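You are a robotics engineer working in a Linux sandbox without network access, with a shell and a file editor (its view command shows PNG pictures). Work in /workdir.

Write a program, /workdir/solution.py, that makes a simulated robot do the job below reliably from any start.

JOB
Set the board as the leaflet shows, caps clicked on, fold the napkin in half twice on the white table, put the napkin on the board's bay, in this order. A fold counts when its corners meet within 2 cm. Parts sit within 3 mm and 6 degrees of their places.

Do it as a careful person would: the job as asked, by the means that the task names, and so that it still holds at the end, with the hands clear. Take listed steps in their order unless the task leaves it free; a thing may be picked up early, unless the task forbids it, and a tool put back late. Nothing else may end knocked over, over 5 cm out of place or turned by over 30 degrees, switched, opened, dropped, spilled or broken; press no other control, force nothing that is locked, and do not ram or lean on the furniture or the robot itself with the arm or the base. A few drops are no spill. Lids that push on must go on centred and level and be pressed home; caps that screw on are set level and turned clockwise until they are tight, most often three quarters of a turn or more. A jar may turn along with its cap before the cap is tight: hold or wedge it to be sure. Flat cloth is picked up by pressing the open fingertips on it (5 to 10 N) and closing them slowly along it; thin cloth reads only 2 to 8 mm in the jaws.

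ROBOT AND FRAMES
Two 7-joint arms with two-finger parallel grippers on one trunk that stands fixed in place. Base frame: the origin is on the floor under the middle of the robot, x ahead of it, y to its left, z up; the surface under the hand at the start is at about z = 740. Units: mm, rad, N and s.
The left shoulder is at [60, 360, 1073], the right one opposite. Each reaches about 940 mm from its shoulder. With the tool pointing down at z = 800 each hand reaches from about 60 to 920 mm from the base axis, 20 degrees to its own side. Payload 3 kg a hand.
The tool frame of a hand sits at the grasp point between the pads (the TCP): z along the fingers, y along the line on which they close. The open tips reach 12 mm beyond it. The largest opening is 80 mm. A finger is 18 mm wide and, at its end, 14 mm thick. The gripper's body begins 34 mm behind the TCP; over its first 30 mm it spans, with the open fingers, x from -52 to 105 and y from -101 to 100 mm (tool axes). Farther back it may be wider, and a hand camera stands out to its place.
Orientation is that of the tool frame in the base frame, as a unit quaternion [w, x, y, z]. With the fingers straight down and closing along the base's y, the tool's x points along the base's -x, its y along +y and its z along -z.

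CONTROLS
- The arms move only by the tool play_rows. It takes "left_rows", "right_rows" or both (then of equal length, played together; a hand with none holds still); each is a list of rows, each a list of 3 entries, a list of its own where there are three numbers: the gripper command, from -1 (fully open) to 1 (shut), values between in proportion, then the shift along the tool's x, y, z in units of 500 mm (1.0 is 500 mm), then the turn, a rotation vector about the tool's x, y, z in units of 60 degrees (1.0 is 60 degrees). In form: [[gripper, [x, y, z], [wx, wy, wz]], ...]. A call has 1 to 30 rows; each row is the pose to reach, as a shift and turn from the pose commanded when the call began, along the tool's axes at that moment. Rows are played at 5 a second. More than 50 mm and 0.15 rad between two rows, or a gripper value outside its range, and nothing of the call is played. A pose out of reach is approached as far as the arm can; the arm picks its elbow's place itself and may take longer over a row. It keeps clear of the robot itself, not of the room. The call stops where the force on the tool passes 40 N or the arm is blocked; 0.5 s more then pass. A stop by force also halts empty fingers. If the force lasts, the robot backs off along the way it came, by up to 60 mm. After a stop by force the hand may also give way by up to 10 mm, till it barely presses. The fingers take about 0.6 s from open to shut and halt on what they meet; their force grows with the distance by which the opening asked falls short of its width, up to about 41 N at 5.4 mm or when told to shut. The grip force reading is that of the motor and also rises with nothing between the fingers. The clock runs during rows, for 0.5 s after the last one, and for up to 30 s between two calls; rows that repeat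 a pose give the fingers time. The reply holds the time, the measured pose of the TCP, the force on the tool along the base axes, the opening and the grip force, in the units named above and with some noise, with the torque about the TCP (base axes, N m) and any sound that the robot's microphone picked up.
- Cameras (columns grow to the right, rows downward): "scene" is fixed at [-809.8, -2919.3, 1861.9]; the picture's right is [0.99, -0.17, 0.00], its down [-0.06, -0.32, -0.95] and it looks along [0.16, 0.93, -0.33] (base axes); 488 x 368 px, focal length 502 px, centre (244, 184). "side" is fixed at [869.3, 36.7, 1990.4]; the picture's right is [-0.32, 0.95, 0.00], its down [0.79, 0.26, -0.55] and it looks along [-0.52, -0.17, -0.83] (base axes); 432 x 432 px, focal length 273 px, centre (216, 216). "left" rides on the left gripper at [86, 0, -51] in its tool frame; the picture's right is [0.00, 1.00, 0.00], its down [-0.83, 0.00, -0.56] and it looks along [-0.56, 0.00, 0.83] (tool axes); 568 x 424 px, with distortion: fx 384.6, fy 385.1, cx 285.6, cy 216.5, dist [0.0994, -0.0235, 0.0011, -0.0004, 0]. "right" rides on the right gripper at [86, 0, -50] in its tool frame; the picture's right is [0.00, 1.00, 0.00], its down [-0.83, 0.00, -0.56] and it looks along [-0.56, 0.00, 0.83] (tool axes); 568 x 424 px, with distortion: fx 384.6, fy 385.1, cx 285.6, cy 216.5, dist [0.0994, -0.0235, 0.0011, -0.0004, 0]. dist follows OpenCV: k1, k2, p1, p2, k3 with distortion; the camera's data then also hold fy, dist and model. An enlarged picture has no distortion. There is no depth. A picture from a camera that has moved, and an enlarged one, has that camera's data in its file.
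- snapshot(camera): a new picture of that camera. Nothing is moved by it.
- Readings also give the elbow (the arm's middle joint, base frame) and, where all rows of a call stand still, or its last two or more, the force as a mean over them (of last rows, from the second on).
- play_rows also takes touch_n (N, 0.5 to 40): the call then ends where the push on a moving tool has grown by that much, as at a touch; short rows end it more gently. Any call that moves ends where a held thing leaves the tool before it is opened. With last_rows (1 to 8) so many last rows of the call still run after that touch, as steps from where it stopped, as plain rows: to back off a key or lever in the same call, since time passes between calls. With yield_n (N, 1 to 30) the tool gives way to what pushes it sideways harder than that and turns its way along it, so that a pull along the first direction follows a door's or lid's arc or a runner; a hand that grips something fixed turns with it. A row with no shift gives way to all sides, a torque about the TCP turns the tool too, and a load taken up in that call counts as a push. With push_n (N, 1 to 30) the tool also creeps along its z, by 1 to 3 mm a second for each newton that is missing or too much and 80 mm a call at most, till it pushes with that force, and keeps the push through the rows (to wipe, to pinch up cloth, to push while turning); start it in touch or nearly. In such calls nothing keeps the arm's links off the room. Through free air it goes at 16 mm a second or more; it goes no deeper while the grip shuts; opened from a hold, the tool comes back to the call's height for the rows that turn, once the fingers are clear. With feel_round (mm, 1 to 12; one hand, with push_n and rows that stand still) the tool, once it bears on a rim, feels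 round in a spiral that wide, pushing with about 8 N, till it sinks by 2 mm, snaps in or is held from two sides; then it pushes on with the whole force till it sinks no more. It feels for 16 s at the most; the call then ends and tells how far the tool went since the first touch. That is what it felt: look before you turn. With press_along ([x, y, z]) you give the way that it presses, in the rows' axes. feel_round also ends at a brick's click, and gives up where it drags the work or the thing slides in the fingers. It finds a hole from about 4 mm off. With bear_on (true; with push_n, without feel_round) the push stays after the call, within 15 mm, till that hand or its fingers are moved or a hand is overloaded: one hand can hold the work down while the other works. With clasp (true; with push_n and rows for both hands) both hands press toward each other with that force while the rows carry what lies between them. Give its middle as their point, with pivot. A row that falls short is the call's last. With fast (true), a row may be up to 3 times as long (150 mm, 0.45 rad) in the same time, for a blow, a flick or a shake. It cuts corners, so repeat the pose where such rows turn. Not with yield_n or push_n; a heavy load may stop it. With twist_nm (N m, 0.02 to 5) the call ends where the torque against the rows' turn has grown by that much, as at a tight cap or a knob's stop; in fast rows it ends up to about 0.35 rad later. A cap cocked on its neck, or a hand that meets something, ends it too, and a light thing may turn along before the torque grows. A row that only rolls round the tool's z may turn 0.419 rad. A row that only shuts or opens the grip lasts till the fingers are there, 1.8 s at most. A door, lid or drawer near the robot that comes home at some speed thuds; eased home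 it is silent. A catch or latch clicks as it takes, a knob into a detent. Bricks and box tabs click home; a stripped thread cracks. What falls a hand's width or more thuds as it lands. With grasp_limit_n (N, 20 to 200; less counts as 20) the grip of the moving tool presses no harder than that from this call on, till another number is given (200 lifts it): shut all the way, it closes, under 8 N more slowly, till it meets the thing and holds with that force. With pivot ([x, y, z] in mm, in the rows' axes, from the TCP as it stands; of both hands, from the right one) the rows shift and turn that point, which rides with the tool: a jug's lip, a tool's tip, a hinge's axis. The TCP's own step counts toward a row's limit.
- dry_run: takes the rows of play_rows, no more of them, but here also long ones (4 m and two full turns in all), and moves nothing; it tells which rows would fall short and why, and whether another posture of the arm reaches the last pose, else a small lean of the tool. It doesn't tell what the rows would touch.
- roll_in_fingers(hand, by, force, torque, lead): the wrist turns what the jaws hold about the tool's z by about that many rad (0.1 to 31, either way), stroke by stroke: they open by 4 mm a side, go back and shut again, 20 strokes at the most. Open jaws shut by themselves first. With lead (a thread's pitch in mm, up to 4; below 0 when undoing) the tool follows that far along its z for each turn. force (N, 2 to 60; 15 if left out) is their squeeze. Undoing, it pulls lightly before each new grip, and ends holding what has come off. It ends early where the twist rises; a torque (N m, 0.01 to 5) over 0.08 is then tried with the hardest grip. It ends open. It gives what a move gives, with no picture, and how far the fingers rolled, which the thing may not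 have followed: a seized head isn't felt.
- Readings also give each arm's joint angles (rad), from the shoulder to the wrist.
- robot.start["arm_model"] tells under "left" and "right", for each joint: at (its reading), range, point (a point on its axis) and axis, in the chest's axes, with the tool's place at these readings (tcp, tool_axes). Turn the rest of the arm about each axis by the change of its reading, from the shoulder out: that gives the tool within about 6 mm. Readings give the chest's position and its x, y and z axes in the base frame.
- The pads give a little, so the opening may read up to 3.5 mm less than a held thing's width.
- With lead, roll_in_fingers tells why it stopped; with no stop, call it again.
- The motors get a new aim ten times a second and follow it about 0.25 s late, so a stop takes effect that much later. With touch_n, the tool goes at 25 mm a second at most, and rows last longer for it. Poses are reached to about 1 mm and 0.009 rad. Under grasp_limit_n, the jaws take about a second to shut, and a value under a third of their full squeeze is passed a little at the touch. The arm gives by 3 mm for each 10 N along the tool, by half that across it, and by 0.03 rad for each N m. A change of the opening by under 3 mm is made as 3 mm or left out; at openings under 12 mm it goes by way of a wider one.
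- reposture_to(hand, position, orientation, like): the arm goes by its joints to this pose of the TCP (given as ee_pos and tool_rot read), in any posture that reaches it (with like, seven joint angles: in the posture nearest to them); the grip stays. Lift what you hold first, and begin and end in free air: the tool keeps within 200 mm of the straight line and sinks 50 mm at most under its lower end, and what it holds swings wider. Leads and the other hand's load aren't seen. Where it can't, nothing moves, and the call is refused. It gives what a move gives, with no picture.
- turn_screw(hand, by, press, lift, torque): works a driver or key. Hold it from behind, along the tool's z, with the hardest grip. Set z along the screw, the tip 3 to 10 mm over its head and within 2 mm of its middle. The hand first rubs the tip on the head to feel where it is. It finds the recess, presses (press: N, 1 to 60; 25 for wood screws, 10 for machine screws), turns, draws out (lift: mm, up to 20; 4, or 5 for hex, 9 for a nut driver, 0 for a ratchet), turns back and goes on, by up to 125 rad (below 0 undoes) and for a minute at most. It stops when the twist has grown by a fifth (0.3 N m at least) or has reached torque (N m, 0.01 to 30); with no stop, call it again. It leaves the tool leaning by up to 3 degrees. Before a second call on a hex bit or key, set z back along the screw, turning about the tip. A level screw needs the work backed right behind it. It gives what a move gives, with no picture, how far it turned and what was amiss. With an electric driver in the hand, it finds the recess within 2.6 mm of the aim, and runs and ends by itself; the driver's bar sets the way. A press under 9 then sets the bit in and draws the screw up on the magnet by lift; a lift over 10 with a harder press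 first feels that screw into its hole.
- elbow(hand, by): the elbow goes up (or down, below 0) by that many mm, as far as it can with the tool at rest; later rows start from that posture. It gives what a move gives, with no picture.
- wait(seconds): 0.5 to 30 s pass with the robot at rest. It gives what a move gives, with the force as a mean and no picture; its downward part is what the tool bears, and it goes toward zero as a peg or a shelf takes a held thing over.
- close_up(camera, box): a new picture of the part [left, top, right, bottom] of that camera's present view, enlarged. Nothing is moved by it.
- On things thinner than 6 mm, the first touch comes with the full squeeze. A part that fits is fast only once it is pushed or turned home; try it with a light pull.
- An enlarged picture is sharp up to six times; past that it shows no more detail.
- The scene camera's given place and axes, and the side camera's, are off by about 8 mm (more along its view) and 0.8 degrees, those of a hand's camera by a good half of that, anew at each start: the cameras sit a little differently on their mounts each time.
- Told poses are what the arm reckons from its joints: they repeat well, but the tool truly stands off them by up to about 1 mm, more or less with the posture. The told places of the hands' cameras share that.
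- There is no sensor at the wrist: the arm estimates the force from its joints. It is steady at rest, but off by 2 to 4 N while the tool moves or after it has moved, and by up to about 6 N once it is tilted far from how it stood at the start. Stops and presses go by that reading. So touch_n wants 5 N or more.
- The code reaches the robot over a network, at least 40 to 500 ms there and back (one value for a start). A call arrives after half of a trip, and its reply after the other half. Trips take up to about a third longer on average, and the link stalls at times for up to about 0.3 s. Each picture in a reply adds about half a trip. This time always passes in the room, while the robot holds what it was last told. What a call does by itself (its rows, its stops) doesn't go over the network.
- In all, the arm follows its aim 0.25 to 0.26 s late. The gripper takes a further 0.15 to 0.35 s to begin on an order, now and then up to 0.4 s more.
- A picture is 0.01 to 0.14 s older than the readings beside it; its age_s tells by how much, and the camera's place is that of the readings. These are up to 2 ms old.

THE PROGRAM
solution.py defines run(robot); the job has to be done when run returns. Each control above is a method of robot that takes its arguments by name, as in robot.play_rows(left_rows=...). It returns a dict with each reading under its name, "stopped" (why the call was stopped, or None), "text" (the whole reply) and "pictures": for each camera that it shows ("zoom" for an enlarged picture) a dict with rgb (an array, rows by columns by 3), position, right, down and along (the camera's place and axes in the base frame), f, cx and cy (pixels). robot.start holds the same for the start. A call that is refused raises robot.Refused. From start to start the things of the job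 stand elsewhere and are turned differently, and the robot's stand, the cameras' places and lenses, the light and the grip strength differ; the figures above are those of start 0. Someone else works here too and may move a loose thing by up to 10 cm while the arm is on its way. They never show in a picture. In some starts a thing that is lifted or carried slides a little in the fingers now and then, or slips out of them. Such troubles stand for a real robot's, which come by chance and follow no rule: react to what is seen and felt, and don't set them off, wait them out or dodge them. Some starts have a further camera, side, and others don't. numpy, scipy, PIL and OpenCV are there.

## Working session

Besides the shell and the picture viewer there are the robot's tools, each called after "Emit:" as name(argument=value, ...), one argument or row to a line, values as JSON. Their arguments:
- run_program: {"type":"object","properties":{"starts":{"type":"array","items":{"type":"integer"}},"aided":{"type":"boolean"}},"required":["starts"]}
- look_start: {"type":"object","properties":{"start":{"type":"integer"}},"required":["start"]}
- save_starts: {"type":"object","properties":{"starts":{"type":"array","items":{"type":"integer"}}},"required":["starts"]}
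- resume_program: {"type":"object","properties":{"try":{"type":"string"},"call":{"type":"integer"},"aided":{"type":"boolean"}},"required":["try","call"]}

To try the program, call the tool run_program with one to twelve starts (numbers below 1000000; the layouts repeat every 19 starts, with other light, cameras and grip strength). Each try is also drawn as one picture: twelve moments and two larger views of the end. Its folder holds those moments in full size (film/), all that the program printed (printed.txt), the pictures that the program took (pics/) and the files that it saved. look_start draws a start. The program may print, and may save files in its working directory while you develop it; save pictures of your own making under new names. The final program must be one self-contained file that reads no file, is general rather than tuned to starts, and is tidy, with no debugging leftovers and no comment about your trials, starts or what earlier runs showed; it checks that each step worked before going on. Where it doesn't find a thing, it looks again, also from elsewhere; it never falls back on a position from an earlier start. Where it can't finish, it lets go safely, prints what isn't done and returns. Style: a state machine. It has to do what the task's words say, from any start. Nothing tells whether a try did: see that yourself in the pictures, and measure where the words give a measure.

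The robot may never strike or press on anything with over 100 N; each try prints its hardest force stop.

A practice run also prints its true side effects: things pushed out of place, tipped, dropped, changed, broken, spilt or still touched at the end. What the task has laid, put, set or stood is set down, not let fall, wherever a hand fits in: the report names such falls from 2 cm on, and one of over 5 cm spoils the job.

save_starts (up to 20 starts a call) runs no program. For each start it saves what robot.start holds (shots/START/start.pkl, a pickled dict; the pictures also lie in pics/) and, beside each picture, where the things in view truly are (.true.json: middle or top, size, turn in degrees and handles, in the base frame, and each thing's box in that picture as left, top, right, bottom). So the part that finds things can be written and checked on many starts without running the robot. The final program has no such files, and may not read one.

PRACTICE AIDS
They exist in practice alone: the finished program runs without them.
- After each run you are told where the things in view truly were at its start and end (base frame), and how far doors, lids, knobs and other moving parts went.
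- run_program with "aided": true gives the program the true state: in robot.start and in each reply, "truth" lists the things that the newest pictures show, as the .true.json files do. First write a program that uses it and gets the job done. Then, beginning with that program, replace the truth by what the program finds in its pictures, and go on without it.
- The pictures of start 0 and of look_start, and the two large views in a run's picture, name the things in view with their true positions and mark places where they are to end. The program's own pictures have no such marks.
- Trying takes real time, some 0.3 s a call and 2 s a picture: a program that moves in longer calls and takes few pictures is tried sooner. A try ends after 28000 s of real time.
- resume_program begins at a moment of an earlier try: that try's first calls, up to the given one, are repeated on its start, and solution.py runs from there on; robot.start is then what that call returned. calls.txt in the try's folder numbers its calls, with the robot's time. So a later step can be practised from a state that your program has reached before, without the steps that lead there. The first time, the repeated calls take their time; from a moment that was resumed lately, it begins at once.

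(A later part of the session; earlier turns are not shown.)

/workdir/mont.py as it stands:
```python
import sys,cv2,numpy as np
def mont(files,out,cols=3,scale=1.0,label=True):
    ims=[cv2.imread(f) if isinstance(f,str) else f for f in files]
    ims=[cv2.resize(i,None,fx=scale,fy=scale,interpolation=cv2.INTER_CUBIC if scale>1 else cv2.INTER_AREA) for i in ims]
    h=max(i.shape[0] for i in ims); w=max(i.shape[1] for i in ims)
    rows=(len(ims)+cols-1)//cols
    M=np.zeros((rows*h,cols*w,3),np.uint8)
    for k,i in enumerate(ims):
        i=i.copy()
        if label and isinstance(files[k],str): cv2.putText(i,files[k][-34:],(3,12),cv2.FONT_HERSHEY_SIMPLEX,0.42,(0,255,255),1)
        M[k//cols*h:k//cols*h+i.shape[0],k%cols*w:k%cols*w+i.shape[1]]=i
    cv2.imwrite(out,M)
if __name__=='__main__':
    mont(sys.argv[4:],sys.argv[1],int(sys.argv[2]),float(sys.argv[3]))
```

```bash
cd /workdir; cat base1.py exp_cloth.py
```

```text
import numpy as np, cv2, pickle, time, os, builtins, traceback
def print(*a):
    with open('log.txt','a') as f: builtins.print(*a,file=f)
from scipy.spatial.transform import Rotation as Rot
np.set_printoptions(suppress=True,precision=1,linewidth=200)
DOWN=np.diag([-1.,1,-1])
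def q2R(q): return Rot.from_quat([q[1],q[2],q[3],q[0]]).as_matrix()
def Rz(a): return Rot.from_euler('z',a,degrees=True).as_matrix()
def Ry(a): return Rot.from_euler('y',a,degrees=True).as_matrix()
def Rx(a): return Rot.from_euler('x',a,degrees=True).as_matrix()
def ori(yaw=0,tilt=0,roll=0): return Rz(yaw)@Ry(-tilt)@Rx(roll)@DOWN
def A(*a): return np.array(a,float)
def rv(R0,R1): return Rot.from_matrix(R0.T@R1).as_rotvec()
H=['right','left']
class Bot:
    def __init__(s,robot):
        s.r=robot; s.last=robot.start; s.n=0; s.t0=time.time(); s.truth={t['name']:t for t in robot.start.get('truth',[])}
        if 'left_ee_pos' not in s.last: s.last=robot.wait(seconds=0.5)
        s.g={h:(0 if s.last[h+'_grip_width']<10 else s.last[h+'_grip_width']) for h in H}
    def pose(s,h): return np.array(s.last[h+'_ee_pos']),q2R(s.last[h+'_tool_rot'])
    def w(s,h): return s.last[h+'_grip_width']
    def gf(s,h): return s.last[h+'_gripper_force']
    def show(s,tag,hs):
        o=s.last
        print(tag,'t=%.1f r=%.0f'%(o['time'],time.time()-s.t0),o['stopped'] or '',*[f"{h[0]} {o[h+'_ee_pos']} F={o[h+'_contact_force']} w={o[h+'_grip_width']} gf={o[h+'_gripper_force']}" for h in hs])
        std=('time','left_','right_','chest','right joints','left joints')
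        for l in o['text'].split('\n'):
            if not l.startswith(std+('stopped','stops so')): print('     >',l)
    def rows(s,h,poses):
        p0,R0=s.pose(h)
        return [[float(np.clip(1-s.g[h]/40,-1,1)),list(R0.T@(np.array(p)-p0)/500),list(rv(R0,R)/np.radians(60))] for p,R in poses]
    def follow(s,ways,w=None,step=45,tag='move',**kw):
        """ways: hand -> list of (p,R), equal length"""
        ways={h:[(np.array(p,float),s.pose(h)[1] if R is None else R) for p,R in l] for h,l in ways.items()}
        if w is not None:
            for h in ways: s.g[h]=w
        for _ in range(8):
            fine={h:[] for h in ways}; at={h:s.pose(h) for h in ways}; owner=[]
            for k in range(len(next(iter(ways.values())))):
                n=int(max(max(1,np.ceil(np.linalg.norm(l[k][0]-at[h][0])/step),np.ceil(np.linalg.norm(rv(at[h][1],l[k][1]))/0.14)) for h,l in ways.items()))
                for h,l in ways.items():
                    p0,R0=at[h]; d=l[k][0]-p0; r=rv(R0,l[k][1])
                    fine[h]+=[(p0+d*i/n,R0@Rot.from_rotvec(r*i/n).as_matrix()) for i in range(1,n+1)]; at[h]=l[k]
                owner+=[k]*n
            s.last=s.r.play_rows(**{h+'_rows':s.rows(h,f[:30]) for h,f in fine.items()},**kw)
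            s.show(tag,ways)
            if s.last['stopped'] or len(owner)<=30: break
            ways={h:l[owner[30]:] for h,l in ways.items()}
        return s.last
    def moves(s,goals,w=None,**kw): return s.follow({h:[g] for h,g in goals.items()},w,**kw)
    def move(s,h,p,R=None,w=None,**kw): return s.follow({h:[(p,R)]},w,**kw)
    def grip(s,hs,widths,**kw):
        if isinstance(hs,str): hs=[hs]
        s.last=s.r.play_rows(**{h+'_rows':[[1-w/40,[0,0,0],[0,0,0]] for w in widths] for h in hs},**kw)
        for h in hs: s.g[h]=widths[-1]
        s.show('grip%s'%[round(w) for w in widths],hs)
    def dry(s,ways): return s.r.dry_run(**{h+'_rows':s.rows(h,l) for h,l in ways.items()})
    def snap(s,c,box=None):
        o=s.r.snapshot(camera=c) if box is None else s.r.close_up(camera=c,box=[int(v) for v in box])
        s.n+=1
        o['state']={k:v for k,v in s.last.items() if k not in('pictures','truth','text')}
        o['cam']=c
        pickle.dump(o,open('snap%03d.pkl'%s.n,'wb'))
        T={t['name']:t for t in o.get('truth',[])}; s.truth.update(T)
        if 'napkin' in T: print('   snap',s.n,c,np.array(T['napkin']['own_corners']).astype(int).tolist(),T['napkin']['top_z'],T['napkin']['lies_open'])
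        return o
    def C(s): return np.array(s.truth['napkin']['own_corners'])[:,:2]
def variant():
    import re
    m=re.search(r'start(\d+)',os.getcwd())
    return int(m.group(1)) if m else -1
def proj(p,X):
    d=np.array(X,float)-p['position']; z=d@p['along']
    return np.array([p['cx']+p['f']*(d@p['right'])/z,p['cy']+p['f']*(d@p['down'])/z]),p['f']/z
def zoom_at(b,cam,X,half,p=None):
    p=p or b.snap(cam)['pictures'][cam]
    (u,v),k=proj(p,X); Hh,W=p['rgb'].shape[:2]; r=half*k
    return b.snap(cam,[max(0,u-r*W/Hh),max(0,v-r),min(W,u+r*W/Hh),min(Hh,v+r)])
def run(robot):
    try: main(Bot(robot))
    except Exception: print(traceback.format_exc()[-900:])
def pair(c,yaw,half,z,tilts=(0,0),lyaw=-90,roll=0):
    u=Rz(yaw)[:2,1]; L=Rz(yaw)@Ry(roll)@Rz(-yaw)
    return {'right':([*(c-u*half),z],L@ori(yaw+90,tilts[0])),'left':([*(c+u*half),z],L@ori(yaw+lyaw,tilts[1]))}
def swing(b,a,e,n,w=None,rolls=(0,0),**k):
    a=[np.array(v,float) for v in a]; e=[np.array(v,float) for v in e]
    P=[pair(*[x+(y-x)*t for x,y in zip(a,e)],roll=rolls[0]+t*(rolls[1]-rolls[0]),**k) for t in np.linspace(0,1,n+1)[1:]]
    b.follow({h:[p[h] for p in P] for h in H},w)
def pinch(b,c,yaw,half,z,w,f,**k):
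    b.moves(pair(c,yaw,half,800,**k),w)
    b.moves(pair(c,yaw,half,z+7,**k),step=20)
    b.moves(pair(c,yaw,half,z,**k),step=3)
    b.grip(H,[w]*4,push_n=f)
    b.grip(H,[0,0],push_n=f)
def look(b,c,tag,h='left'):
    o='right' if h=='left' else 'left'; print('STAGE',tag)
    b.moves({h:([c[0]+10,c[1],960],ori(0,-15)),o:([480,c[1]+(400 if o=='left' else -400),1000],ori(0))},80)
    b.snap(h); return b.C()
def side(b,tag,X,half=110):
    print('STAGE',tag); zoom_at(b,'scene',X,half,b.r.start['pictures']['scene'])
def fold1(b,Y,end,d):
    B=np.array(b.truth['martini board']['centre'][:2]); C=b.C(); c=C.mean(0)
    nr,nl,fr,fl=[C[np.argmax((C-c)@d_)] for d_ in([-1,-1],[-1,1],[1,-1],[1,1])]
    yaw=np.degrees(np.arctan2(*(fr+fl-nr-nl)[::-1]))
    c=c-d*2.5*Rz(yaw)[:2,0]
    half=116; w=54
    b.moves(pair(c,yaw,half+10,900))
    pinch(b,c,yaw,half,753,w,10)
    hang=131-w/2; top=752+hang+22
    swing(b,(c,yaw,half,753),(c,yaw,half,top),11)
    ex=Rz(Y)[:2,0]*d; end=B+end; st=end-1.35*hang*ex
    swing(b,(c,yaw,half,top),(st,Y,half,top),14)
    swing(b,(st,Y,half,top),(end,Y,half,758),18)
    b.grip(H,[30,80,80])
    swing(b,(end,Y,half,758),(end,Y,half,900),4)
    if Y: swing(b,(end,Y,half,900),(end,0,half+60,940),8)
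    return B,look(b,end-45*ex,'fold1')
def press(b,h,g,R,w,f,z=754):
    b.move(h,[*g,790],R,w); b.move(h,[*g,z+7],R,step=15); b.move(h,[*g,z],R,step=3); b.grip(h,[w]*4,push_n=f)
def sweep(b,h,d,w,f):
    R=b.pose(h)[1]
    b.last=b.r.play_rows(**{h+'_rows':[[1-x/40,list(R.T@A(*d,0)*(w-x)/2/500),[0,0,0]] for x in np.repeat(np.linspace(w,12,9)[1:],2)]},push_n=f); b.show('sweep',[h])
    b.grip(h,[0,0],push_n=f)
def release(b,h,R):
    p=b.pose(h)[0]; b.grip(h,[30,70,70]); b.move(h,p+A(0,0,110),R)
def faces(b,P):
    B,C=fold1(b,90,A(-62,175),-1); h='left'; edge=B[0]-205
    o=np.argsort(C[:,0]); near=C[o[:2]].mean(0); far=C[o[2:]].mean(0)
    E=near-A(0,63); s=E[0]-(edge-P['over'])
    press(b,h,E+A(50,0),ori(0),70,P['fs'])
    p,R=b.pose(h); b.follow({h:[(p-A(s,0,0),R)]},step=5,push_n=P['fs'])
    b.move(h,p+A(-s,0,60),R,step=20)
    b.move(h,[edge+20,E[1],900],ori(-90))
    side(b,'slid',[edge+60,E[1],750]); C=b.C(); near=C[o[:2]].mean(0); far=C[o[2:]].mean(0); E=near-A(0,63); F=far-A(0,63)
    def tip(x,y,z,roll): R=Ry(roll)@ori(-90); return A(x,y,z)-12*R[:,2],R
    r0=P['r0']; p,R=tip(edge-3,E[1],743,r0)
    b.move(h,p-50*R[:,2]+A(0,0,60),R,50); b.move(h,p-50*R[:,2],R); b.move(h,p,R,step=12); b.move(h,p,R)
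    b.grip(h,[30,14,0,0]); side(b,'held',[edge,E[1],750],50)
    r1=P['r1']; xe=F[0]-P['back']; xm=(edge-3+xe)/2
    way=[tip(edge-3+(xe-edge+3)*t,E[1]+(F[1]-E[1])*t,743+t*P['ze']+P['arc']*np.sin(np.pi*t),r0+(r1-r0)*t) for t in np.linspace(0,1,25)[1:]]
    b.follow({h:way[:12]}); side(b,'mid',[xm,E[1],790]); b.follow({h:way[12:]}); side(b,'laid',[xm+50,E[1],760])
    release(b,h,ori(-90))
    C=look(b,A(xm+60,E[1]),'fold2')
    transfer(b,B,C.mean(0)-A(0,63),A(1,0))
def transfer(b,B,F,d):
    h='left'; yaw=np.degrees(np.arctan2(d[1],d[0])); R=ori(yaw-90); w=50
    b.move(h,[*(F-d*120),900],R)
    press(b,h,F-d*(88+w/2),R,w,8,756); sweep(b,h,d,w,8); side(b,'regrasp',[*(F-d*60),760])
    p=b.pose(h)[0]; b.move(h,[*p[:2],910],R,step=14)
    end=B+A(-100,0); st=end+A(150,0); b.move(h,[*st,900],ori(-90),step=20); side(b,'hang',[*st,830])
    b.move(h,[*end,777],ori(-90),step=10); release(b,h,ori(-90))
    look(b,B+A(-65,0),'bay','right')
def ridge1(b,P):
    B,C=fold1(b,0,A(-115,290),-1); h='left'
    o=np.argsort(C[:,1]); u=C[o[2:]].mean(0)-C[o[:2]].mean(0); u/=np.linalg.norm(u); ex=A(u[1],-u[0]); yaw=np.degrees(np.arctan2(ex[1],ex[0]))
    g=C.mean(0)-ex*P['ins']+u*3; R=ori(yaw); w=P['w']
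    press(b,h,g,R,w,P['f']); b.grip(h,[0,0],push_n=P['f']); side(b,'pinch',[*g,760])
    b.move(h,[*g,885],R,step=12); end=B+A(-100,260); st=end+A(150,0); b.move(h,[*st,880],ori(-90),step=20); side(b,'hang',[*st,820])
    b.move(h,[*end,763],ori(-90),step=10); release(b,h,ori(-90)); look(b,end+A(45,0),'fold2')
def zlay(b,P):
    B,C=fold1(b,0,A(-115,290),-1); h='left'
    o=np.argsort(C[:,1]); u=C[o[2:]].mean(0)-C[o[:2]].mean(0); u/=np.linalg.norm(u); ex=A(u[1],-u[0]); yaw=np.degrees(np.arctan2(ex[1],ex[0]))
    E=C[o[2:]].mean(0)-ex*63; R=ori(yaw); w=P['w']; g=E+u*(P['out']-w/2)
    press(b,h,g,R,w,P['f'],753); sweep(b,h,-u,w,P['f']); print('STAGE pinch'); b.snap(h)
    p=b.pose(h)[0]; top=752+260-w+20
    b.move(h,[*(p[:2]-u*110),top],R,step=14); x=B[0]-60; y0=B[1]+330; R=ori(0)
    b.move(h,[x,y0+50,top],R,step=14); side(b,'hang',[x,y0,850],160)
    b.move(h,[x,y0-125,top-140],R,step=10); side(b,'half',[x,y0-60,800],130); y1=b.C()[o[:2],1].mean()
    b.move(h,[x,y1-w+P['out'],760],R,step=10); side(b,'laid',[x,y0-60,780])
    b.grip(h,[20,40,70,70]); b.move(h,[x,y1-w,860],R); look(b,A(x,y1-60),'fold2')
def main(b):
    P=PARAMS[variant()]; print({k:v for k,v in P.items() if k!='fn' and v!=Z.get(k)}); P['fn'](b,P)
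FD=dict(fn=faces,over=24,fs=14,r0=-55,r1=20,back=20,ze=10,arc=95)
```

```bash
cd /workdir; cat exp5.py exp6.py exp7.py exp8.py par.py dev.py lay.py cl.py
```

```text
def red_pts(o,z):
    p=list(o['pictures'].values())[0]; im=cv2.GaussianBlur(p['rgb'].astype(np.float32),(0,0),0.7)
    m=(im[...,0]>1.45*im[...,1])&(im[...,0]>1.3*im[...,2])&(im[...,0]>25)&(im[...,2]>0.85*im[...,1])
    n,lab,st,_=cv2.connectedComponentsWithStats(cv2.morphologyEx(m.astype(np.uint8),cv2.MORPH_OPEN,np.ones((3,3))))
    v,u=np.nonzero(lab==1+np.argmax(st[1:,4]))
    K=np.array([[p['f'],0,p['cx']],[0,p['fy'],p['cy']],[0,0,1]])
    xy=cv2.undistortPoints(np.stack([u,v],1).astype(float)[:,None],K,np.array(p['dist']))[:,0]
    d=xy[:,:1]*p['right']+xy[:,1:]*p['down']+p['along']
    return (p['position']+d*((z-p['position'][2])/d[:,2:]))[:,:2]
def rehang(b,h,P,c,tag):
    """c: rough centre; the roll is on the +y side"""
    print('STAGE',tag); b.move(h,[c[0]+10,c[1],940],ori(0,-15),80); X=red_pts(b.snap(h),748); C=b.C()
    x=np.median(X[:,0]); front=np.percentile(X[abs(X[:,0]-x)<20,1],99.8); m=X[:,1]>front-35; x=(np.percentile(X[m,0],1)+np.percentile(X[m,0],99))/2
    print('front %.0f x %.0f len'%(front,x),(front-C[:,1]).round())
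    w=50; press(b,h,A(x,front-P['ins']+w/2),ori(0),w,8,756); sweep(b,h,A(0,-1),w,8)
    p=b.pose(h)[0]
    for _ in range(2): b.move(h,[p[0],p[1]-50,895],ori(0),step=14)
    return p
def lay(b,h,x,y,z,run=150):
    b.move(h,[x,y-run,z+131],ori(0),step=20); side(b,'hang',[x,y-run,830])
    b.move(h,[x,y,z],ori(0),step=10); b.grip(h,[25,45,45]); b.move(h,b.pose(h)[0]+A(0,0,90),step=20)
def planx(b,P):
    B,C=fold1(b,0,A(-115,290),-1); h='left'; b.move('right',[420,-560,1000],ori(0))
    o=np.argsort(C[:,1]); u=C[o[2:]].mean(0)-C[o[:2]].mean(0); u/=np.linalg.norm(u); ex=A(u[1],-u[0]); yaw=np.degrees(np.arctan2(ex[1],ex[0]))
    w=P['w']; f=P.get('f',8); near=C[o[2:]].mean(0); far=C[o[:2]].mean(0)
    if P['g']=='end':
        R=ori(yaw); g=near-ex*P.get('across',62)+u*(5-w/2)
        press(b,h,g,R,w,f,753); sweep(b,h,-u,w,f); tilt=lambda t: R
    else:
        R=ori(yaw-90); g=near-ex*(128+6-w/2)-u*P.get('in',14); b.move(h,[*g,860],R)
        press(b,h,g,R,w,f,753); sweep(b,h,ex,w,f); tilt=lambda t: ori(yaw-90,-P.get('flip',0)*t)
    print('STAGE pinch'); b.snap(h,[100,200,470,424])
    p=b.pose(h)[0]; a=(near-p[:2])@u; run=260-2*a+P['over']
    way=[([*(p[:2]-u*run*(1-np.cos(np.pi*t))/2),754+P['arc']*(130-a)*np.sin(np.pi*t)+12*t],tilt(t)) for t in np.linspace(0,1,25)[1:]]
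    b.follow({h:way[:12]}); b.move(h,*way[11]); side(b,'mid',[*(p[:2]-u*run/2),790]); b.follow({h:way[12:]}); side(b,'laid',[*(p[:2]-u*run),770])
    b.grip(h,[20,40,40]); b.move(h,b.pose(h)[0]+A(0,0,90),step=20)
    c=(near+far)/2-ex*62-u*60
    p=rehang(b,h,P,c,'rough'); lay(b,h,p[0],B[1]+310,764)
    print('STAGE fold2'); b.move(h,[p[0]+10,B[1]+265,940],ori(0,-15),80); b.snap(h)
def top(b,h,c,tag):
    print('STAGE',tag); b.move(h,[c[0]+10,c[1],940],ori(0,-15),80); return b.snap(h)
def sweep2(b,h,d,w,f,end):
    R=b.pose(h)[1]
    b.last=b.r.play_rows(**{h+'_rows':[[1-x/40,list(R.T@A(*d,0)*(w-x)/2/500),[0,0,0]] for x in np.repeat(np.linspace(w,12,9)[1:],2)]},push_n=f); b.show('sweep',[h])
    b.grip(h,[end,end],push_n=f)
def go(b,h,way,**k):
    for _ in range(3):
        b.follow({h:way},**k)
        if not b.last['stopped']: return
        p=b.pose(h)[0]; i=int(np.argmin([np.linalg.norm(np.array(q)-p) for q,R in way])); way=way[min(i+1,len(way)-1):]
def plany(b,P):
    d=P['d']; B,C=fold1(b,0,A(-55+62*d,290),d); h='left'; b.move('right',[420,-560,1000],ori(0))
    s=P['side']; o=np.argsort(s*C[:,1]); near=C[o[2:]].mean(0); far=C[o[:2]].mean(0); u=(near-far)/np.linalg.norm(near-far); ex=s*A(u[1],-u[0]); yaw=np.degrees(np.arctan2(ex[1],ex[0])); ex=-d*ex
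    w=P['w']; f=P['f']; R=ori(yaw,0,-s*P['roll']); g=near-ex*P['across']+u*(5-w/2)
    b.move(h,[*g,790],R,w); b.move(h,[*g,760],R,step=15); T0=A(*b.last[h+'_torque']); F0=A(*b.last[h+'_contact_force']); b.move(h,[*g,753],R,step=3); b.grip(h,[w]*4,push_n=f)
    print('  dT',(100*(A(*b.last[h+'_torque'])-T0)).round(),'dF',A(*b.last[h+'_contact_force'])-F0,'z',b.pose(h)[0][2])
    sweep2(b,h,-u,w,f,P['end'])
    print('STAGE pinch'); b.snap(h,[100,200,470,424])
    p=b.pose(h)[0]; a=(near-p[:2])@u; run=260-2*a+P['over']
    way=[([*(p[:2]-u*run*(1-np.cos(np.pi*t))/2),754+P['arc']*(130-a)*np.sin(np.pi*t)+(P['ze']-754)*t],ori(yaw,0,s*P['flip']*t)) for t in np.linspace(0,1,25)[1:]]
    go(b,h,way); side(b,'laid',[*(p[:2]-u*run),770])
    b.grip(h,[20,40,40]); b.move(h,b.pose(h)[0]+A(0,0,90),step=20)
    c=(near+far)/2-ex*62-u*60
    top(b,h,c,'fold2'); C=b.C(); k=C.mean(0)+u*16-ex*14
    b.move(h,[*k,800],ori(yaw-90),30); b.move(h,[*k,757],step=8); b.grip(h,[30]*4,push_n=5); b.move(h,[*k,820],step=8)
    X=red_pts(top(b,h,c,'ironed'),748); C=b.C()
    if s>0:
        k=C.mean(0)+u*62-ex*58; b.move(h,[*k,820],ori(-90),60); press(b,h,k,ori(-90),60,8,757); p=b.pose(h)[0]
        for y in (0,90): b.follow({h:[(b.pose(h)[0],ori(y))]},push_n=8)
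        b.move(h,[*k,830]); X=red_pts(top(b,h,k,'turned'),748); C=b.C()
    x=np.median(X[:,0]); front=np.percentile(X[abs(X[:,0]-x)<20,1],0.2); m=X[:,1]<front+35; x=(np.percentile(X[m,0],1)+np.percentile(X[m,0],99))/2
    print('front %.0f x %.0f len'%(front,x),(front-C[:,1]).round())
    w=P['wr']; press(b,h,A(x,front+P['ins']-w/2),ori(0),w,6,756); sweep2(b,h,A(0,1),w,6,0)
    p=b.pose(h)[0]; L=C[:,1].mean()-p[1]; e=A(B[0]-65,B[1]+62-L); zt=P['zt']
    go(b,h,[([p[0],p[1]-15,zt],ori(0)),([e[0],e[1]+20,zt],ori(0))],step=10); side(b,'drag',[*e+A(0,50),770])
    go(b,h,[([*e,772],ori(0))],step=6); b.grip(h,[20,40,40]); b.move(h,b.pose(h)[0]+A(0,0,90),step=20)
    b.move(h,[B[0]-90,B[1]+20,940],ori(0,-15),80); print('STAGE bay',B); b.snap(h)
def fold2(b,P):
    B,C=fold1(b,0,A(-115,290),-1); h='left'; b.move('right',[420,-560,1000],ori(0))
    o=np.argsort(C[:,1]); near=C[o[2:]].mean(0); far=C[o[:2]].mean(0); u=(near-far)/np.linalg.norm(near-far); ex=A(u[1],-u[0]); yaw=np.degrees(np.arctan2(ex[1],ex[0]))
    w=P['w']; f=P['f']; R=ori(yaw,0,-P['roll']); g=near-ex*P['across']+u*(5-w/2)
    press(b,h,g,R,w,f,753); sweep2(b,h,-u,w,f,P['end']); print('  held',b.w(h),b.gf(h))
    p=b.pose(h)[0]; a=(near-p[:2])@u; run=260-2*a+P['over']
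    way=[([*(p[:2]-u*run*(1-np.cos(np.pi*t))/2),754+P['arc']*(130-a)*np.sin(np.pi*t)+(P['ze']-754)*t],ori(yaw)) for t in np.linspace(0,1,25)[1:]]
    go(b,h,way); b.grip(h,[20,40,40]); b.move(h,b.pose(h)[0]+A(0,0,70),step=20)
    k=far+u*16-ex*14
    if P['iron']:
        b.move(h,[*k,800],ori(yaw-90),30); b.move(h,[*k,757],step=8); b.grip(h,[30]*4,push_n=5); b.move(h,[*k,820],step=8)
    c=far-ex*60+u*62
    top(b,h,c,'fold2'); return B,c
def turn(b,h,k,by):
    b.move(h,[*k,820],ori(-by/2),60); press(b,h,k,ori(-by/2),60,8,757)
    for y in ((0,90) if by==180 else (by/2,)): b.follow({h:[(b.pose(h)[0],ori(y))]},push_n=8)
    b.move(h,[*k,830])
def planz(b,P):
    B,c=fold2(b,P); h='left'
    if P['turn']: turn(b,h,c,P['turn'])
    X=red_pts(top(b,h,c,'turned'),745); C=b.C()
    x=np.median(X[:,0]); front=np.percentile(X[abs(X[:,0]-x)<20,1],0.2); back=np.percentile(X[:,1],99); m=X[:,1]<front+35; x=(np.percentile(X[m,0],1)+np.percentile(X[m,0],99))/2+P['dx']
    print('front %.0f x %.0f len'%(front,x),(front-C[:,1]).round())
    w=P['wr']; R=ori(0,0,P['rr']); press(b,h,A(x,front+P['ins']-w/2),R,w,P['fr'],756); print('STAGE press'); b.snap(h,[100,200,470,424])
    sweep2(b,h,A(0,1),w,P['fr'],P['er']); print('STAGE swept'); b.snap(h,[100,200,470,424])
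    p=b.pose(h)[0]; L=back-p[1]; e=A(B[0]-65+P['dx'],B[1]+62-L); zt=P['zt']
    go(b,h,[([p[0],p[1]-15,zt],ori(0)),([e[0],e[1]+20,zt],ori(0))],step=10); side(b,'drag',[*e+A(0,50),770])
    go(b,h,[([*e,772],ori(0))],step=6); b.grip(h,[20,40,40]); b.move(h,b.pose(h)[0]+A(0,0,90),step=20)
    b.move(h,[B[0]-90,B[1]+20,940],ori(0,-15),80); print('STAGE bay'); b.snap(h)
def go(b,h,way,**k):
    for _ in range(4):
        b.follow({h:way},**k)
        if not b.last['stopped']: return
        if len(way)>3:
            p=b.pose(h)[0]; i=int(np.argmin([np.linalg.norm(np.array(q)-p) for q,R in way])); way=way[min(i+1,len(way)-1):]
def turn(b,h,k,by):
    b.move(h,[*k,820],ori(-by/2),60); press(b,h,k,ori(-by/2),60,8,757)
    for y in ((0,by/2) if by>100 else (by/2,)): b.follow({h:[(b.pose(h)[0]+A(0,12,0),ori(y))]},push_n=8)
    b.move(h,b.pose(h)[0]+A(0,0,70))
def planz(b,P):
    B,c=fold2(b,P); h='left'
    turn(b,h,c,P['turn'])
    X=red_pts(top(b,h,c+A(0,20),'turned'),745); C=b.C(); back=np.percentile(X[:,1],99.5)
    if P['turn']==135: front=np.percentile(X[:,1],0.05); x=X[X[:,1]<front+25,0].mean()
    else: x=np.median(X[:,0]); front=np.percentile(X[abs(X[:,0]-x)<20,1],0.2); m=X[:,1]<front+35; x=(np.percentile(X[m,0],1)+np.percentile(X[m,0],99))/2+P['dx']
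    w=P['wr']; yw=P['yw']; R=ori(yw,0,P['rr'])
    if yw:
        b.move(h,[x,front+P['ins'],860],R); press(b,h,A(x,front+P['ins']),R,w,P['fr'],754); b.grip(h,list(np.repeat(np.linspace(w,14,7)[1:],2)),push_n=P['fr']); b.grip(h,[P['er']]*2,push_n=P['fr'])
    else: press(b,h,A(x,front+P['ins']-w/2),R,w,P['fr'],756); sweep2(b,h,A(0,1),w,P['fr'],P['er'])
    print('STAGE swept'); b.snap(h,[100,200,470,424])
    p=b.pose(h)[0]; e=A(B[0]-65+P['dx'],B[1]+(front+back)/2-p[1])*[1,0]+[0,B[1]-((front+back)/2-p[1])]; zt=P['zt']; R=ori(yw)
    go(b,h,[([p[0],p[1]-8,zt],R)],step=8); side(b,'lifted',[*p[:2]+A(0,50),770])
    go(b,h,[([e[0],e[1]+20,zt],R)],step=10)
    go(b,h,[([*e,772],R)],step=6); b.grip(h,[20,40,50]); b.move(h,b.pose(h)[0]+A(0,0,90),step=20)
    b.move(h,[B[0]-90,B[1]+20,940],ori(0,-15),80); print('STAGE bay'); b.snap(h)
Z=dict(fn=planz,w=53,f=8,roll=1.2,across=62,end=4,over=1,arc=0.9,ze=766,iron=1,turn=180,wr=54,ins=40,fr=14,rr=0,er=0,zt=794,dx=40,yw=0)
S={**Z,'turn':90,'wr':38,'ins':29,'rr':4,'fr':18,'dx':0}
PARAMS={475:Z,480:Z,481:{**Z,'dx':50},492:{**Z,'dx':30},494:{**Z,'ins':33,'wr':47},499:{**Z,'ins':47,'wr':61},500:{**Z,'dx':48,'ins':33,'wr':47},511:{**Z,'fr':24},513:{**Z,'dx':48,'ins':46,'wr':60,'rr':2},518:S,519:{**S,'dx':15},530:{**S,'ins':33,'wr':42}}
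import numpy as np, cv2, pickle, glob, json
from scipy.spatial.transform import Rotation as Rot
np.set_printoptions(suppress=True,precision=2,linewidth=200)
def q2R(q): return Rot.from_quat([q[1],q[2],q[3],q[0]]).as_matrix()
def load(run,n):
    o=pickle.load(open(f'runs/{run}/snap{n:03d}.pkl','rb')); p=list(o['pictures'].values())[0]
    return o,p
def project(p,X):
    d=np.asarray(X,float)-p['position']; z=d@p['along']; x=d@p['right']/z; y=d@p['down']/z
    if 'dist' in p:
        k1,k2,p1,p2,k3=p['dist']; r2=x*x+y*y; k=1+k1*r2+k2*r2**2+k3*r2**3
        x,y=x*k+2*p1*x*y+p2*(r2+2*x*x),y*k+p1*(r2+2*y*y)+2*p2*x*y
    return np.stack([p['cx']+p['f']*x,p['cy']+p.get('fy',p['f'])*y],-1)
def plane(p,o,a,b,ra,rb,res,grid=10,gain=1.0):
    """picture rectified onto the plane o+s*a+t*b; s to the right, t up"""
    s=np.arange(ra[0],ra[1],res); t=np.arange(rb[1],rb[0],-res)
    X=np.array(o,float)+s[None,:,None]*np.array(a,float)+t[:,None,None]*np.array(b,float)
    uv=project(p,X).astype(np.float32)
    im=cv2.remap(p['rgb'][...,::-1].copy(),uv[...,0],uv[...,1],cv2.INTER_CUBIC)
    im=np.clip(im*gain,0,255).astype(np.uint8)
    if grid:
        for g in range(int(np.ceil(ra[0]/grid))*grid,int(ra[1]),grid):
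            c=int(round((g-ra[0])/res)); im[::4,c]=(0,255,255); cv2.putText(im,str(g),(c+1,10),0,0.33,(0,255,0),1)
        for g in range(int(np.ceil(rb[0]/grid))*grid+grid,int(rb[1]),grid):
            r=int(round((rb[1]-g)/res)); im[r,::4]=(0,255,255); cv2.putText(im,str(g),(0,r-1),0,0.33,(0,255,0),1)
    return im
import json,glob,numpy as np
def truth(s):
    T={}
    for f in sorted(glob.glob(f'shots/{s}/pics/*.true.json')):
        j=json.load(open(f))
        for t in (j if isinstance(j,list) else j.get('things',j)):
            T[t['name']]=t
    return T
if __name__=='__main__':
  for s in range(19):
    T=truth(s); B=np.array(T['martini board']['centre'][:2]); C=np.array(T['napkin']['own_corners'])[:,:2]; c=C.mean(0)
    r=c-[0,116]
    rel=lambda n:(np.array(T[n]['centre'][:2])-B).astype(int).tolist() if n in T else None
    print(s,'B',B,'nap',(c-B).round(),'reachR %.0f'%np.hypot(*(r-[60,-360])),'reach bayL %.0f'%np.hypot(*(B+[38,50]-[60,360])),*[f"{n.split()[-1]}{rel(n)}" for n in('small martini glass','copper cup','olive dish','vermouth atomiser','small carafe','carafe stopper','atomiser cap','small holder','leaflet')])
import sys,re,glob,pickle,numpy as np,cv2
from mont import mont
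def summary(d):
    print('==',d); stage=''; last=''
    for l in open(d+'/log.txt'):
        if l.startswith('{'): print(l.strip())
        elif l.startswith('STAGE'): stage=l[6:].strip()
        elif 'snap' in l[:9]:
            C=np.array(eval(l[l.index('[['):l.index(']]')+2])); sp=max(np.linalg.norm(a-b) for a in C for b in C)
            print('  %-11s'%stage,str(C.tolist()).replace(' ',''),l[l.index(']]')+2:].strip(),'spread %.0f'%sp,'|',last); stage=''
        elif ' t=' in l:
            last=' '.join('%s/%s'%m for m in re.findall(r'w=([\d.]+) gf=([\d.]+)',l))
            if 'stopped' in l or 'short' in l: print('  !!',l[:200].strip())
        elif not l.startswith('half'): print('  ',l[:200].rstrip())
def pics(ds,out,scale=0.62):
    cols=[]
    for d in ds:
        ims=[]
        for f in sorted(glob.glob(d+'/snap*.pkl')):
            p=list(pickle.load(open(f,'rb'))['pictures'].values())[0]
            im=cv2.resize((255*(p['rgb'][...,::-1]/255.)**0.7).astype(np.uint8),(488,368))[50:330].copy()
            cv2.putText(im,d[-9:]+'/'+f[-6:-4],(4,18),0,0.6,(0,255,255),2); ims.append(im)
        cols.append(ims)
    n=max(map(len,cols)); z=np.zeros_like(cols[0][0])
    mont([c[i] if i<len(c) else z for i in range(1,n) for c in cols],out,len(cols),scale)
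if __name__=='__main__':
    ds=sorted(glob.glob('runs/'+sys.argv[1]+'_*'))
    for d in ds: summary(d)
    pics(ds,'v/a.png',float(sys.argv[2]) if len(sys.argv)>2 else 0.62)
```

```bash
cd /workdir; python cl.py 028 0.33 | grep -v "left the tool" | grep -E "==|bay|turned|fold2|swept|lifted" | cut -c1-170
```

```text
== runs/028_start475
  fold2       [[512,0,747],[509,2,741],[515,2,741],[507,-7,741]] 767.0 0.27 spread 12 | 79.5/0.0
  turned      [[393,150,749],[400,148,741],[394,148,741],[401,157,741]] 766.0 0.27 spread 13 | 79.5/0.1
  swept       [[388,136,752],[398,138,741],[392,137,741],[396,142,742]] 762.0 0.23 spread 15 | 2.6/38.3
  lifted      [[393,127,750],[402,127,741],[397,126,741],[401,132,742]] 791.0 0.22 spread 13 | 2.6/38.0
  bay         [[398,-86,760],[411,-91,754],[407,-89,754],[408,-83,755]] 776.0 0.24 spread 15 | 79.5/0.1
== runs/028_start480
  fold2       [[560,-1,745],[560,5,741],[565,7,741],[556,-7,741]] 764.0 0.27 spread 17 | 80.0/0.0
  turned      [[442,151,747],[447,147,741],[442,145,742],[450,158,741]] 762.0 0.26 spread 15 | 80.0/0.1
  swept       [[442,148,746],[447,141,741],[442,139,741],[448,151,741]] 773.0 0.21 spread 13 | 2.6/34.4
  lifted      [[438,138,744],[441,130,741],[437,128,741],[444,141,741]] 792.0 0.21 spread 15 | 2.6/35.1
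  bay         [[444,-88,761],[445,-86,754],[443,-92,754],[453,-85,755]] 776.0 0.26 spread 12 | 79.6/0.0
== runs/028_start481
  fold2       [[559,-51,746],[562,-43,741],[564,-43,742],[561,-56,741]] 761.0 0.27 spread 13 | 79.4/0.1
  turned      [[445,102,746],[446,95,741],[444,95,742],[447,107,741]] 760.0 0.26 spread 12 | 79.4/0.0
  swept       [[446,102,745],[447,92,741],[445,92,742],[448,104,741]] 765.0 0.24 spread 12 | 13.0/33.7
  lifted      [[452,99,745],[449,87,741],[447,87,742],[453,100,741]] 792.0 0.23 spread 14 | 12.7/33.0
  bay         [[468,-118,761],[468,-114,754],[467,-118,755],[473,-115,755]] 775.0 0.27 spread 8 | 79.7/0.1
== runs/028_start492
  fold2       [[508,-41,746],[511,-49,741],[517,-49,742],[507,-50,743]] 766.0 0.28 spread 13 | 80.0/0.1
  turned      [[397,90,746],[400,97,741],[394,98,742],[402,98,743]] 770.0 0.27 spread 10 | 80.0/0.0
  swept       [[406,95,745],[404,100,741],[399,101,742],[411,100,743]] 771.0 0.24 spread 12 | 4.4/8.1
  lifted      [[414,84,745],[407,90,741],[402,91,742],[420,88,743]] 804.0 0.22 spread 18 | 4.0/6.1
  bay         [[412,-141,760],[413,-123,754],[408,-128,755],[424,-135,756]] 780.0 0.27 spread 19 | 80.0/0.0
== runs/028_start494
  fold2       [[511,-8,749],[509,-1,741],[513,0,741],[507,-13,741]] 760.0 0.27 spread 14 | 80.1/0.0
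  turned      [[392,155,749],[396,149,741],[393,148,741],[398,160,741]] 760.0 0.27 spread 13 | 80.1/0.0
  swept       [[395,151,752],[396,140,741],[393,139,741],[398,153,741]] 766.0 0.23 spread 16 | 3.1/40.2
  lifted      [[386,137,751],[389,126,741],[386,124,741],[389,139,741]] 792.0 0.23 spread 16 | 3.1/40.4
  bay         [[394,-92,764],[412,-75,754],[399,-98,754],[404,-85,754]] 778.0 0.26 spread 27 | 80.1/0.0
== runs/028_start499
  fold2       [[558,-1,744],[559,1,741],[565,2,741],[556,-8,741]] 773.0 0.27 spread 13 | 80.0/0.1
  turned      [[441,150,748],[445,148,741],[438,147,741],[447,156,741]] 771.0 0.26 spread 13 | 80.0/0.1
  swept       [[443,145,749],[445,140,741],[439,140,742],[448,150,741]] 773.0 0.22 spread 13 | 3.1/41.8
  lifted      [[460,145,744],[461,135,741],[456,137,742],[466,146,741]] 805.0 0.21 spread 13 | 2.7/41.9
  bay         [[473,-71,764],[496,-62,764],[468,-77,754],[482,-71,754]] 789.0 0.25 spread 33 | 80.0/0.1
== runs/028_start500
  fold2       [[552,-48,744],[560,-48,741],[566,-50,742],[560,-53,742]] 770.0 0.27 spread 14 | 80.1/0.0
  turned      [[446,94,744],[448,97,741],[443,99,742],[447,101,742]] 767.0 0.27 spread 7 | 80.1/0.1
  swept       [[444,86,746],[446,89,741],[441,91,742],[446,92,744]] 763.0 0.25 spread 7 | 3.1/27.8
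  lifted      [[449,74,744],[451,78,741],[445,80,742],[451,80,742]] 790.0 0.24 spread 7 | 3.1/27.8
  bay         [[469,-128,756],[498,-111,766],[477,-117,754],[477,-121,755]] 780.0 0.27 spread 35 | 80.1/0.1
== runs/028_start511
  fold2       [[510,-50,744],[510,-46,741],[514,-46,742],[508,-56,741]] 762.0 0.27 spread 12 | 79.6/0.0
  turned      [[394,98,749],[398,95,741],[393,94,741],[398,104,741]] 761.0 0.28 spread 11 | 79.6/0.1
  swept       [[396,88,749],[398,85,741],[394,84,741],[399,94,741]] 771.0 0.23 spread 11 | 4.2/8.5
  lifted      [[388,68,751],[390,77,741],[387,75,741],[392,86,741]] 791.0 0.24 spread 21 | 3.1/5.5
  bay         [[380,-150,762],[396,-133,754],[396,-137,754],[399,-127,754]] 779.0 0.28 spread 31 | 80.1/0.0
== runs/028_start513
  fold2       [[508,-5,745],[512,5,741],[513,5,742],[508,-8,741]] 761.0 0.27 spread 14 | 80.1/0.1
  turned      [[397,152,745],[395,143,741],[394,143,742],[399,156,741]] 760.0 0.27 spread 14 | 80.1/0.1
  swept       [[397,149,746],[397,139,741],[396,139,742],[401,152,741]] 773.0 0.22 spread 14 | 4.4/34.4
  lifted      [[405,144,744],[404,134,741],[403,134,742],[409,147,741]] 806.0 0.21 spread 14 | 4.1/33.9
  bay         [[407,-79,759],[408,-79,754],[406,-89,755],[412,-77,754]] 781.0 0.24 spread 13 | 80.1/0.1
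== runs/028_start518
  fold2       [[560,-1,744],[559,-1,741],[564,0,741],[557,-7,741]] 771.0 0.27 spread 10 | 80.1/0.1
  turned      [[566,131,744],[566,129,741],[565,134,741],[572,128,741]] 771.0 0.26 spread 9 | 80.1/0.0
  swept       [[573,123,748],[569,124,741],[568,128,741],[574,121,741]] 770.0 0.25 spread 10 | 7.0/6.1
  lifted      [[583,97,743],[569,122,741],[568,125,742],[580,102,741]] 794.0 0.26 spread 32 | 1.5/35.0
  bay         [[571,-106,761],[451,-7,767],[473,-8,765],[551,-97,754]] 789.0 0.3 spread 156 | 79.6/0.0
== runs/028_start519
  fold2       [[556,-53,744],[560,-48,741],[564,-48,742],[558,-58,741]] 764.0 0.27 spread 12 | 80.1/0.1
  turned      [[566,81,744],[564,78,741],[564,82,742],[573,76,741]] 763.0 0.27 spread 11 | 80.1/0.0
  swept       [[562,70,750],[554,76,741],[554,79,742],[563,74,741]] 768.0 0.24 spread 14 | 2.6/16.7
  lifted      [[575,54,743],[569,57,741],[570,60,742],[579,55,741]] 797.0 0.23 spread 10 | 2.4/16.4
  bay         [[573,-153,761],[572,-155,754],[571,-157,755],[578,-160,755]] 780.0 0.26 spread 10 | 80.1/0.0
== runs/028_start530
  fold2       [[505,-50,744],[510,-47,741],[516,-48,742],[507,-57,741]] 769.0 0.27 spread 13 | 79.8/0.0
  turned      [[513,81,748],[513,80,741],[514,86,742],[522,78,742]] 769.0 0.27 spread 11 | 79.8/0.0
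  swept       [[504,74,750],[493,95,741],[493,101,742],[500,89,742]] 775.0 0.23 spread 30 | 2.4/40.7
  lifted      [[505,58,743],[490,78,741],[490,84,742],[498,71,742]] 808.0 0.22 spread 30 | 2.4/41.4
  bay         [[491,-152,758],[479,-136,754],[481,-134,755],[488,-144,755]] 789.0 0.26 spread 21 | 80.1/0.1
```

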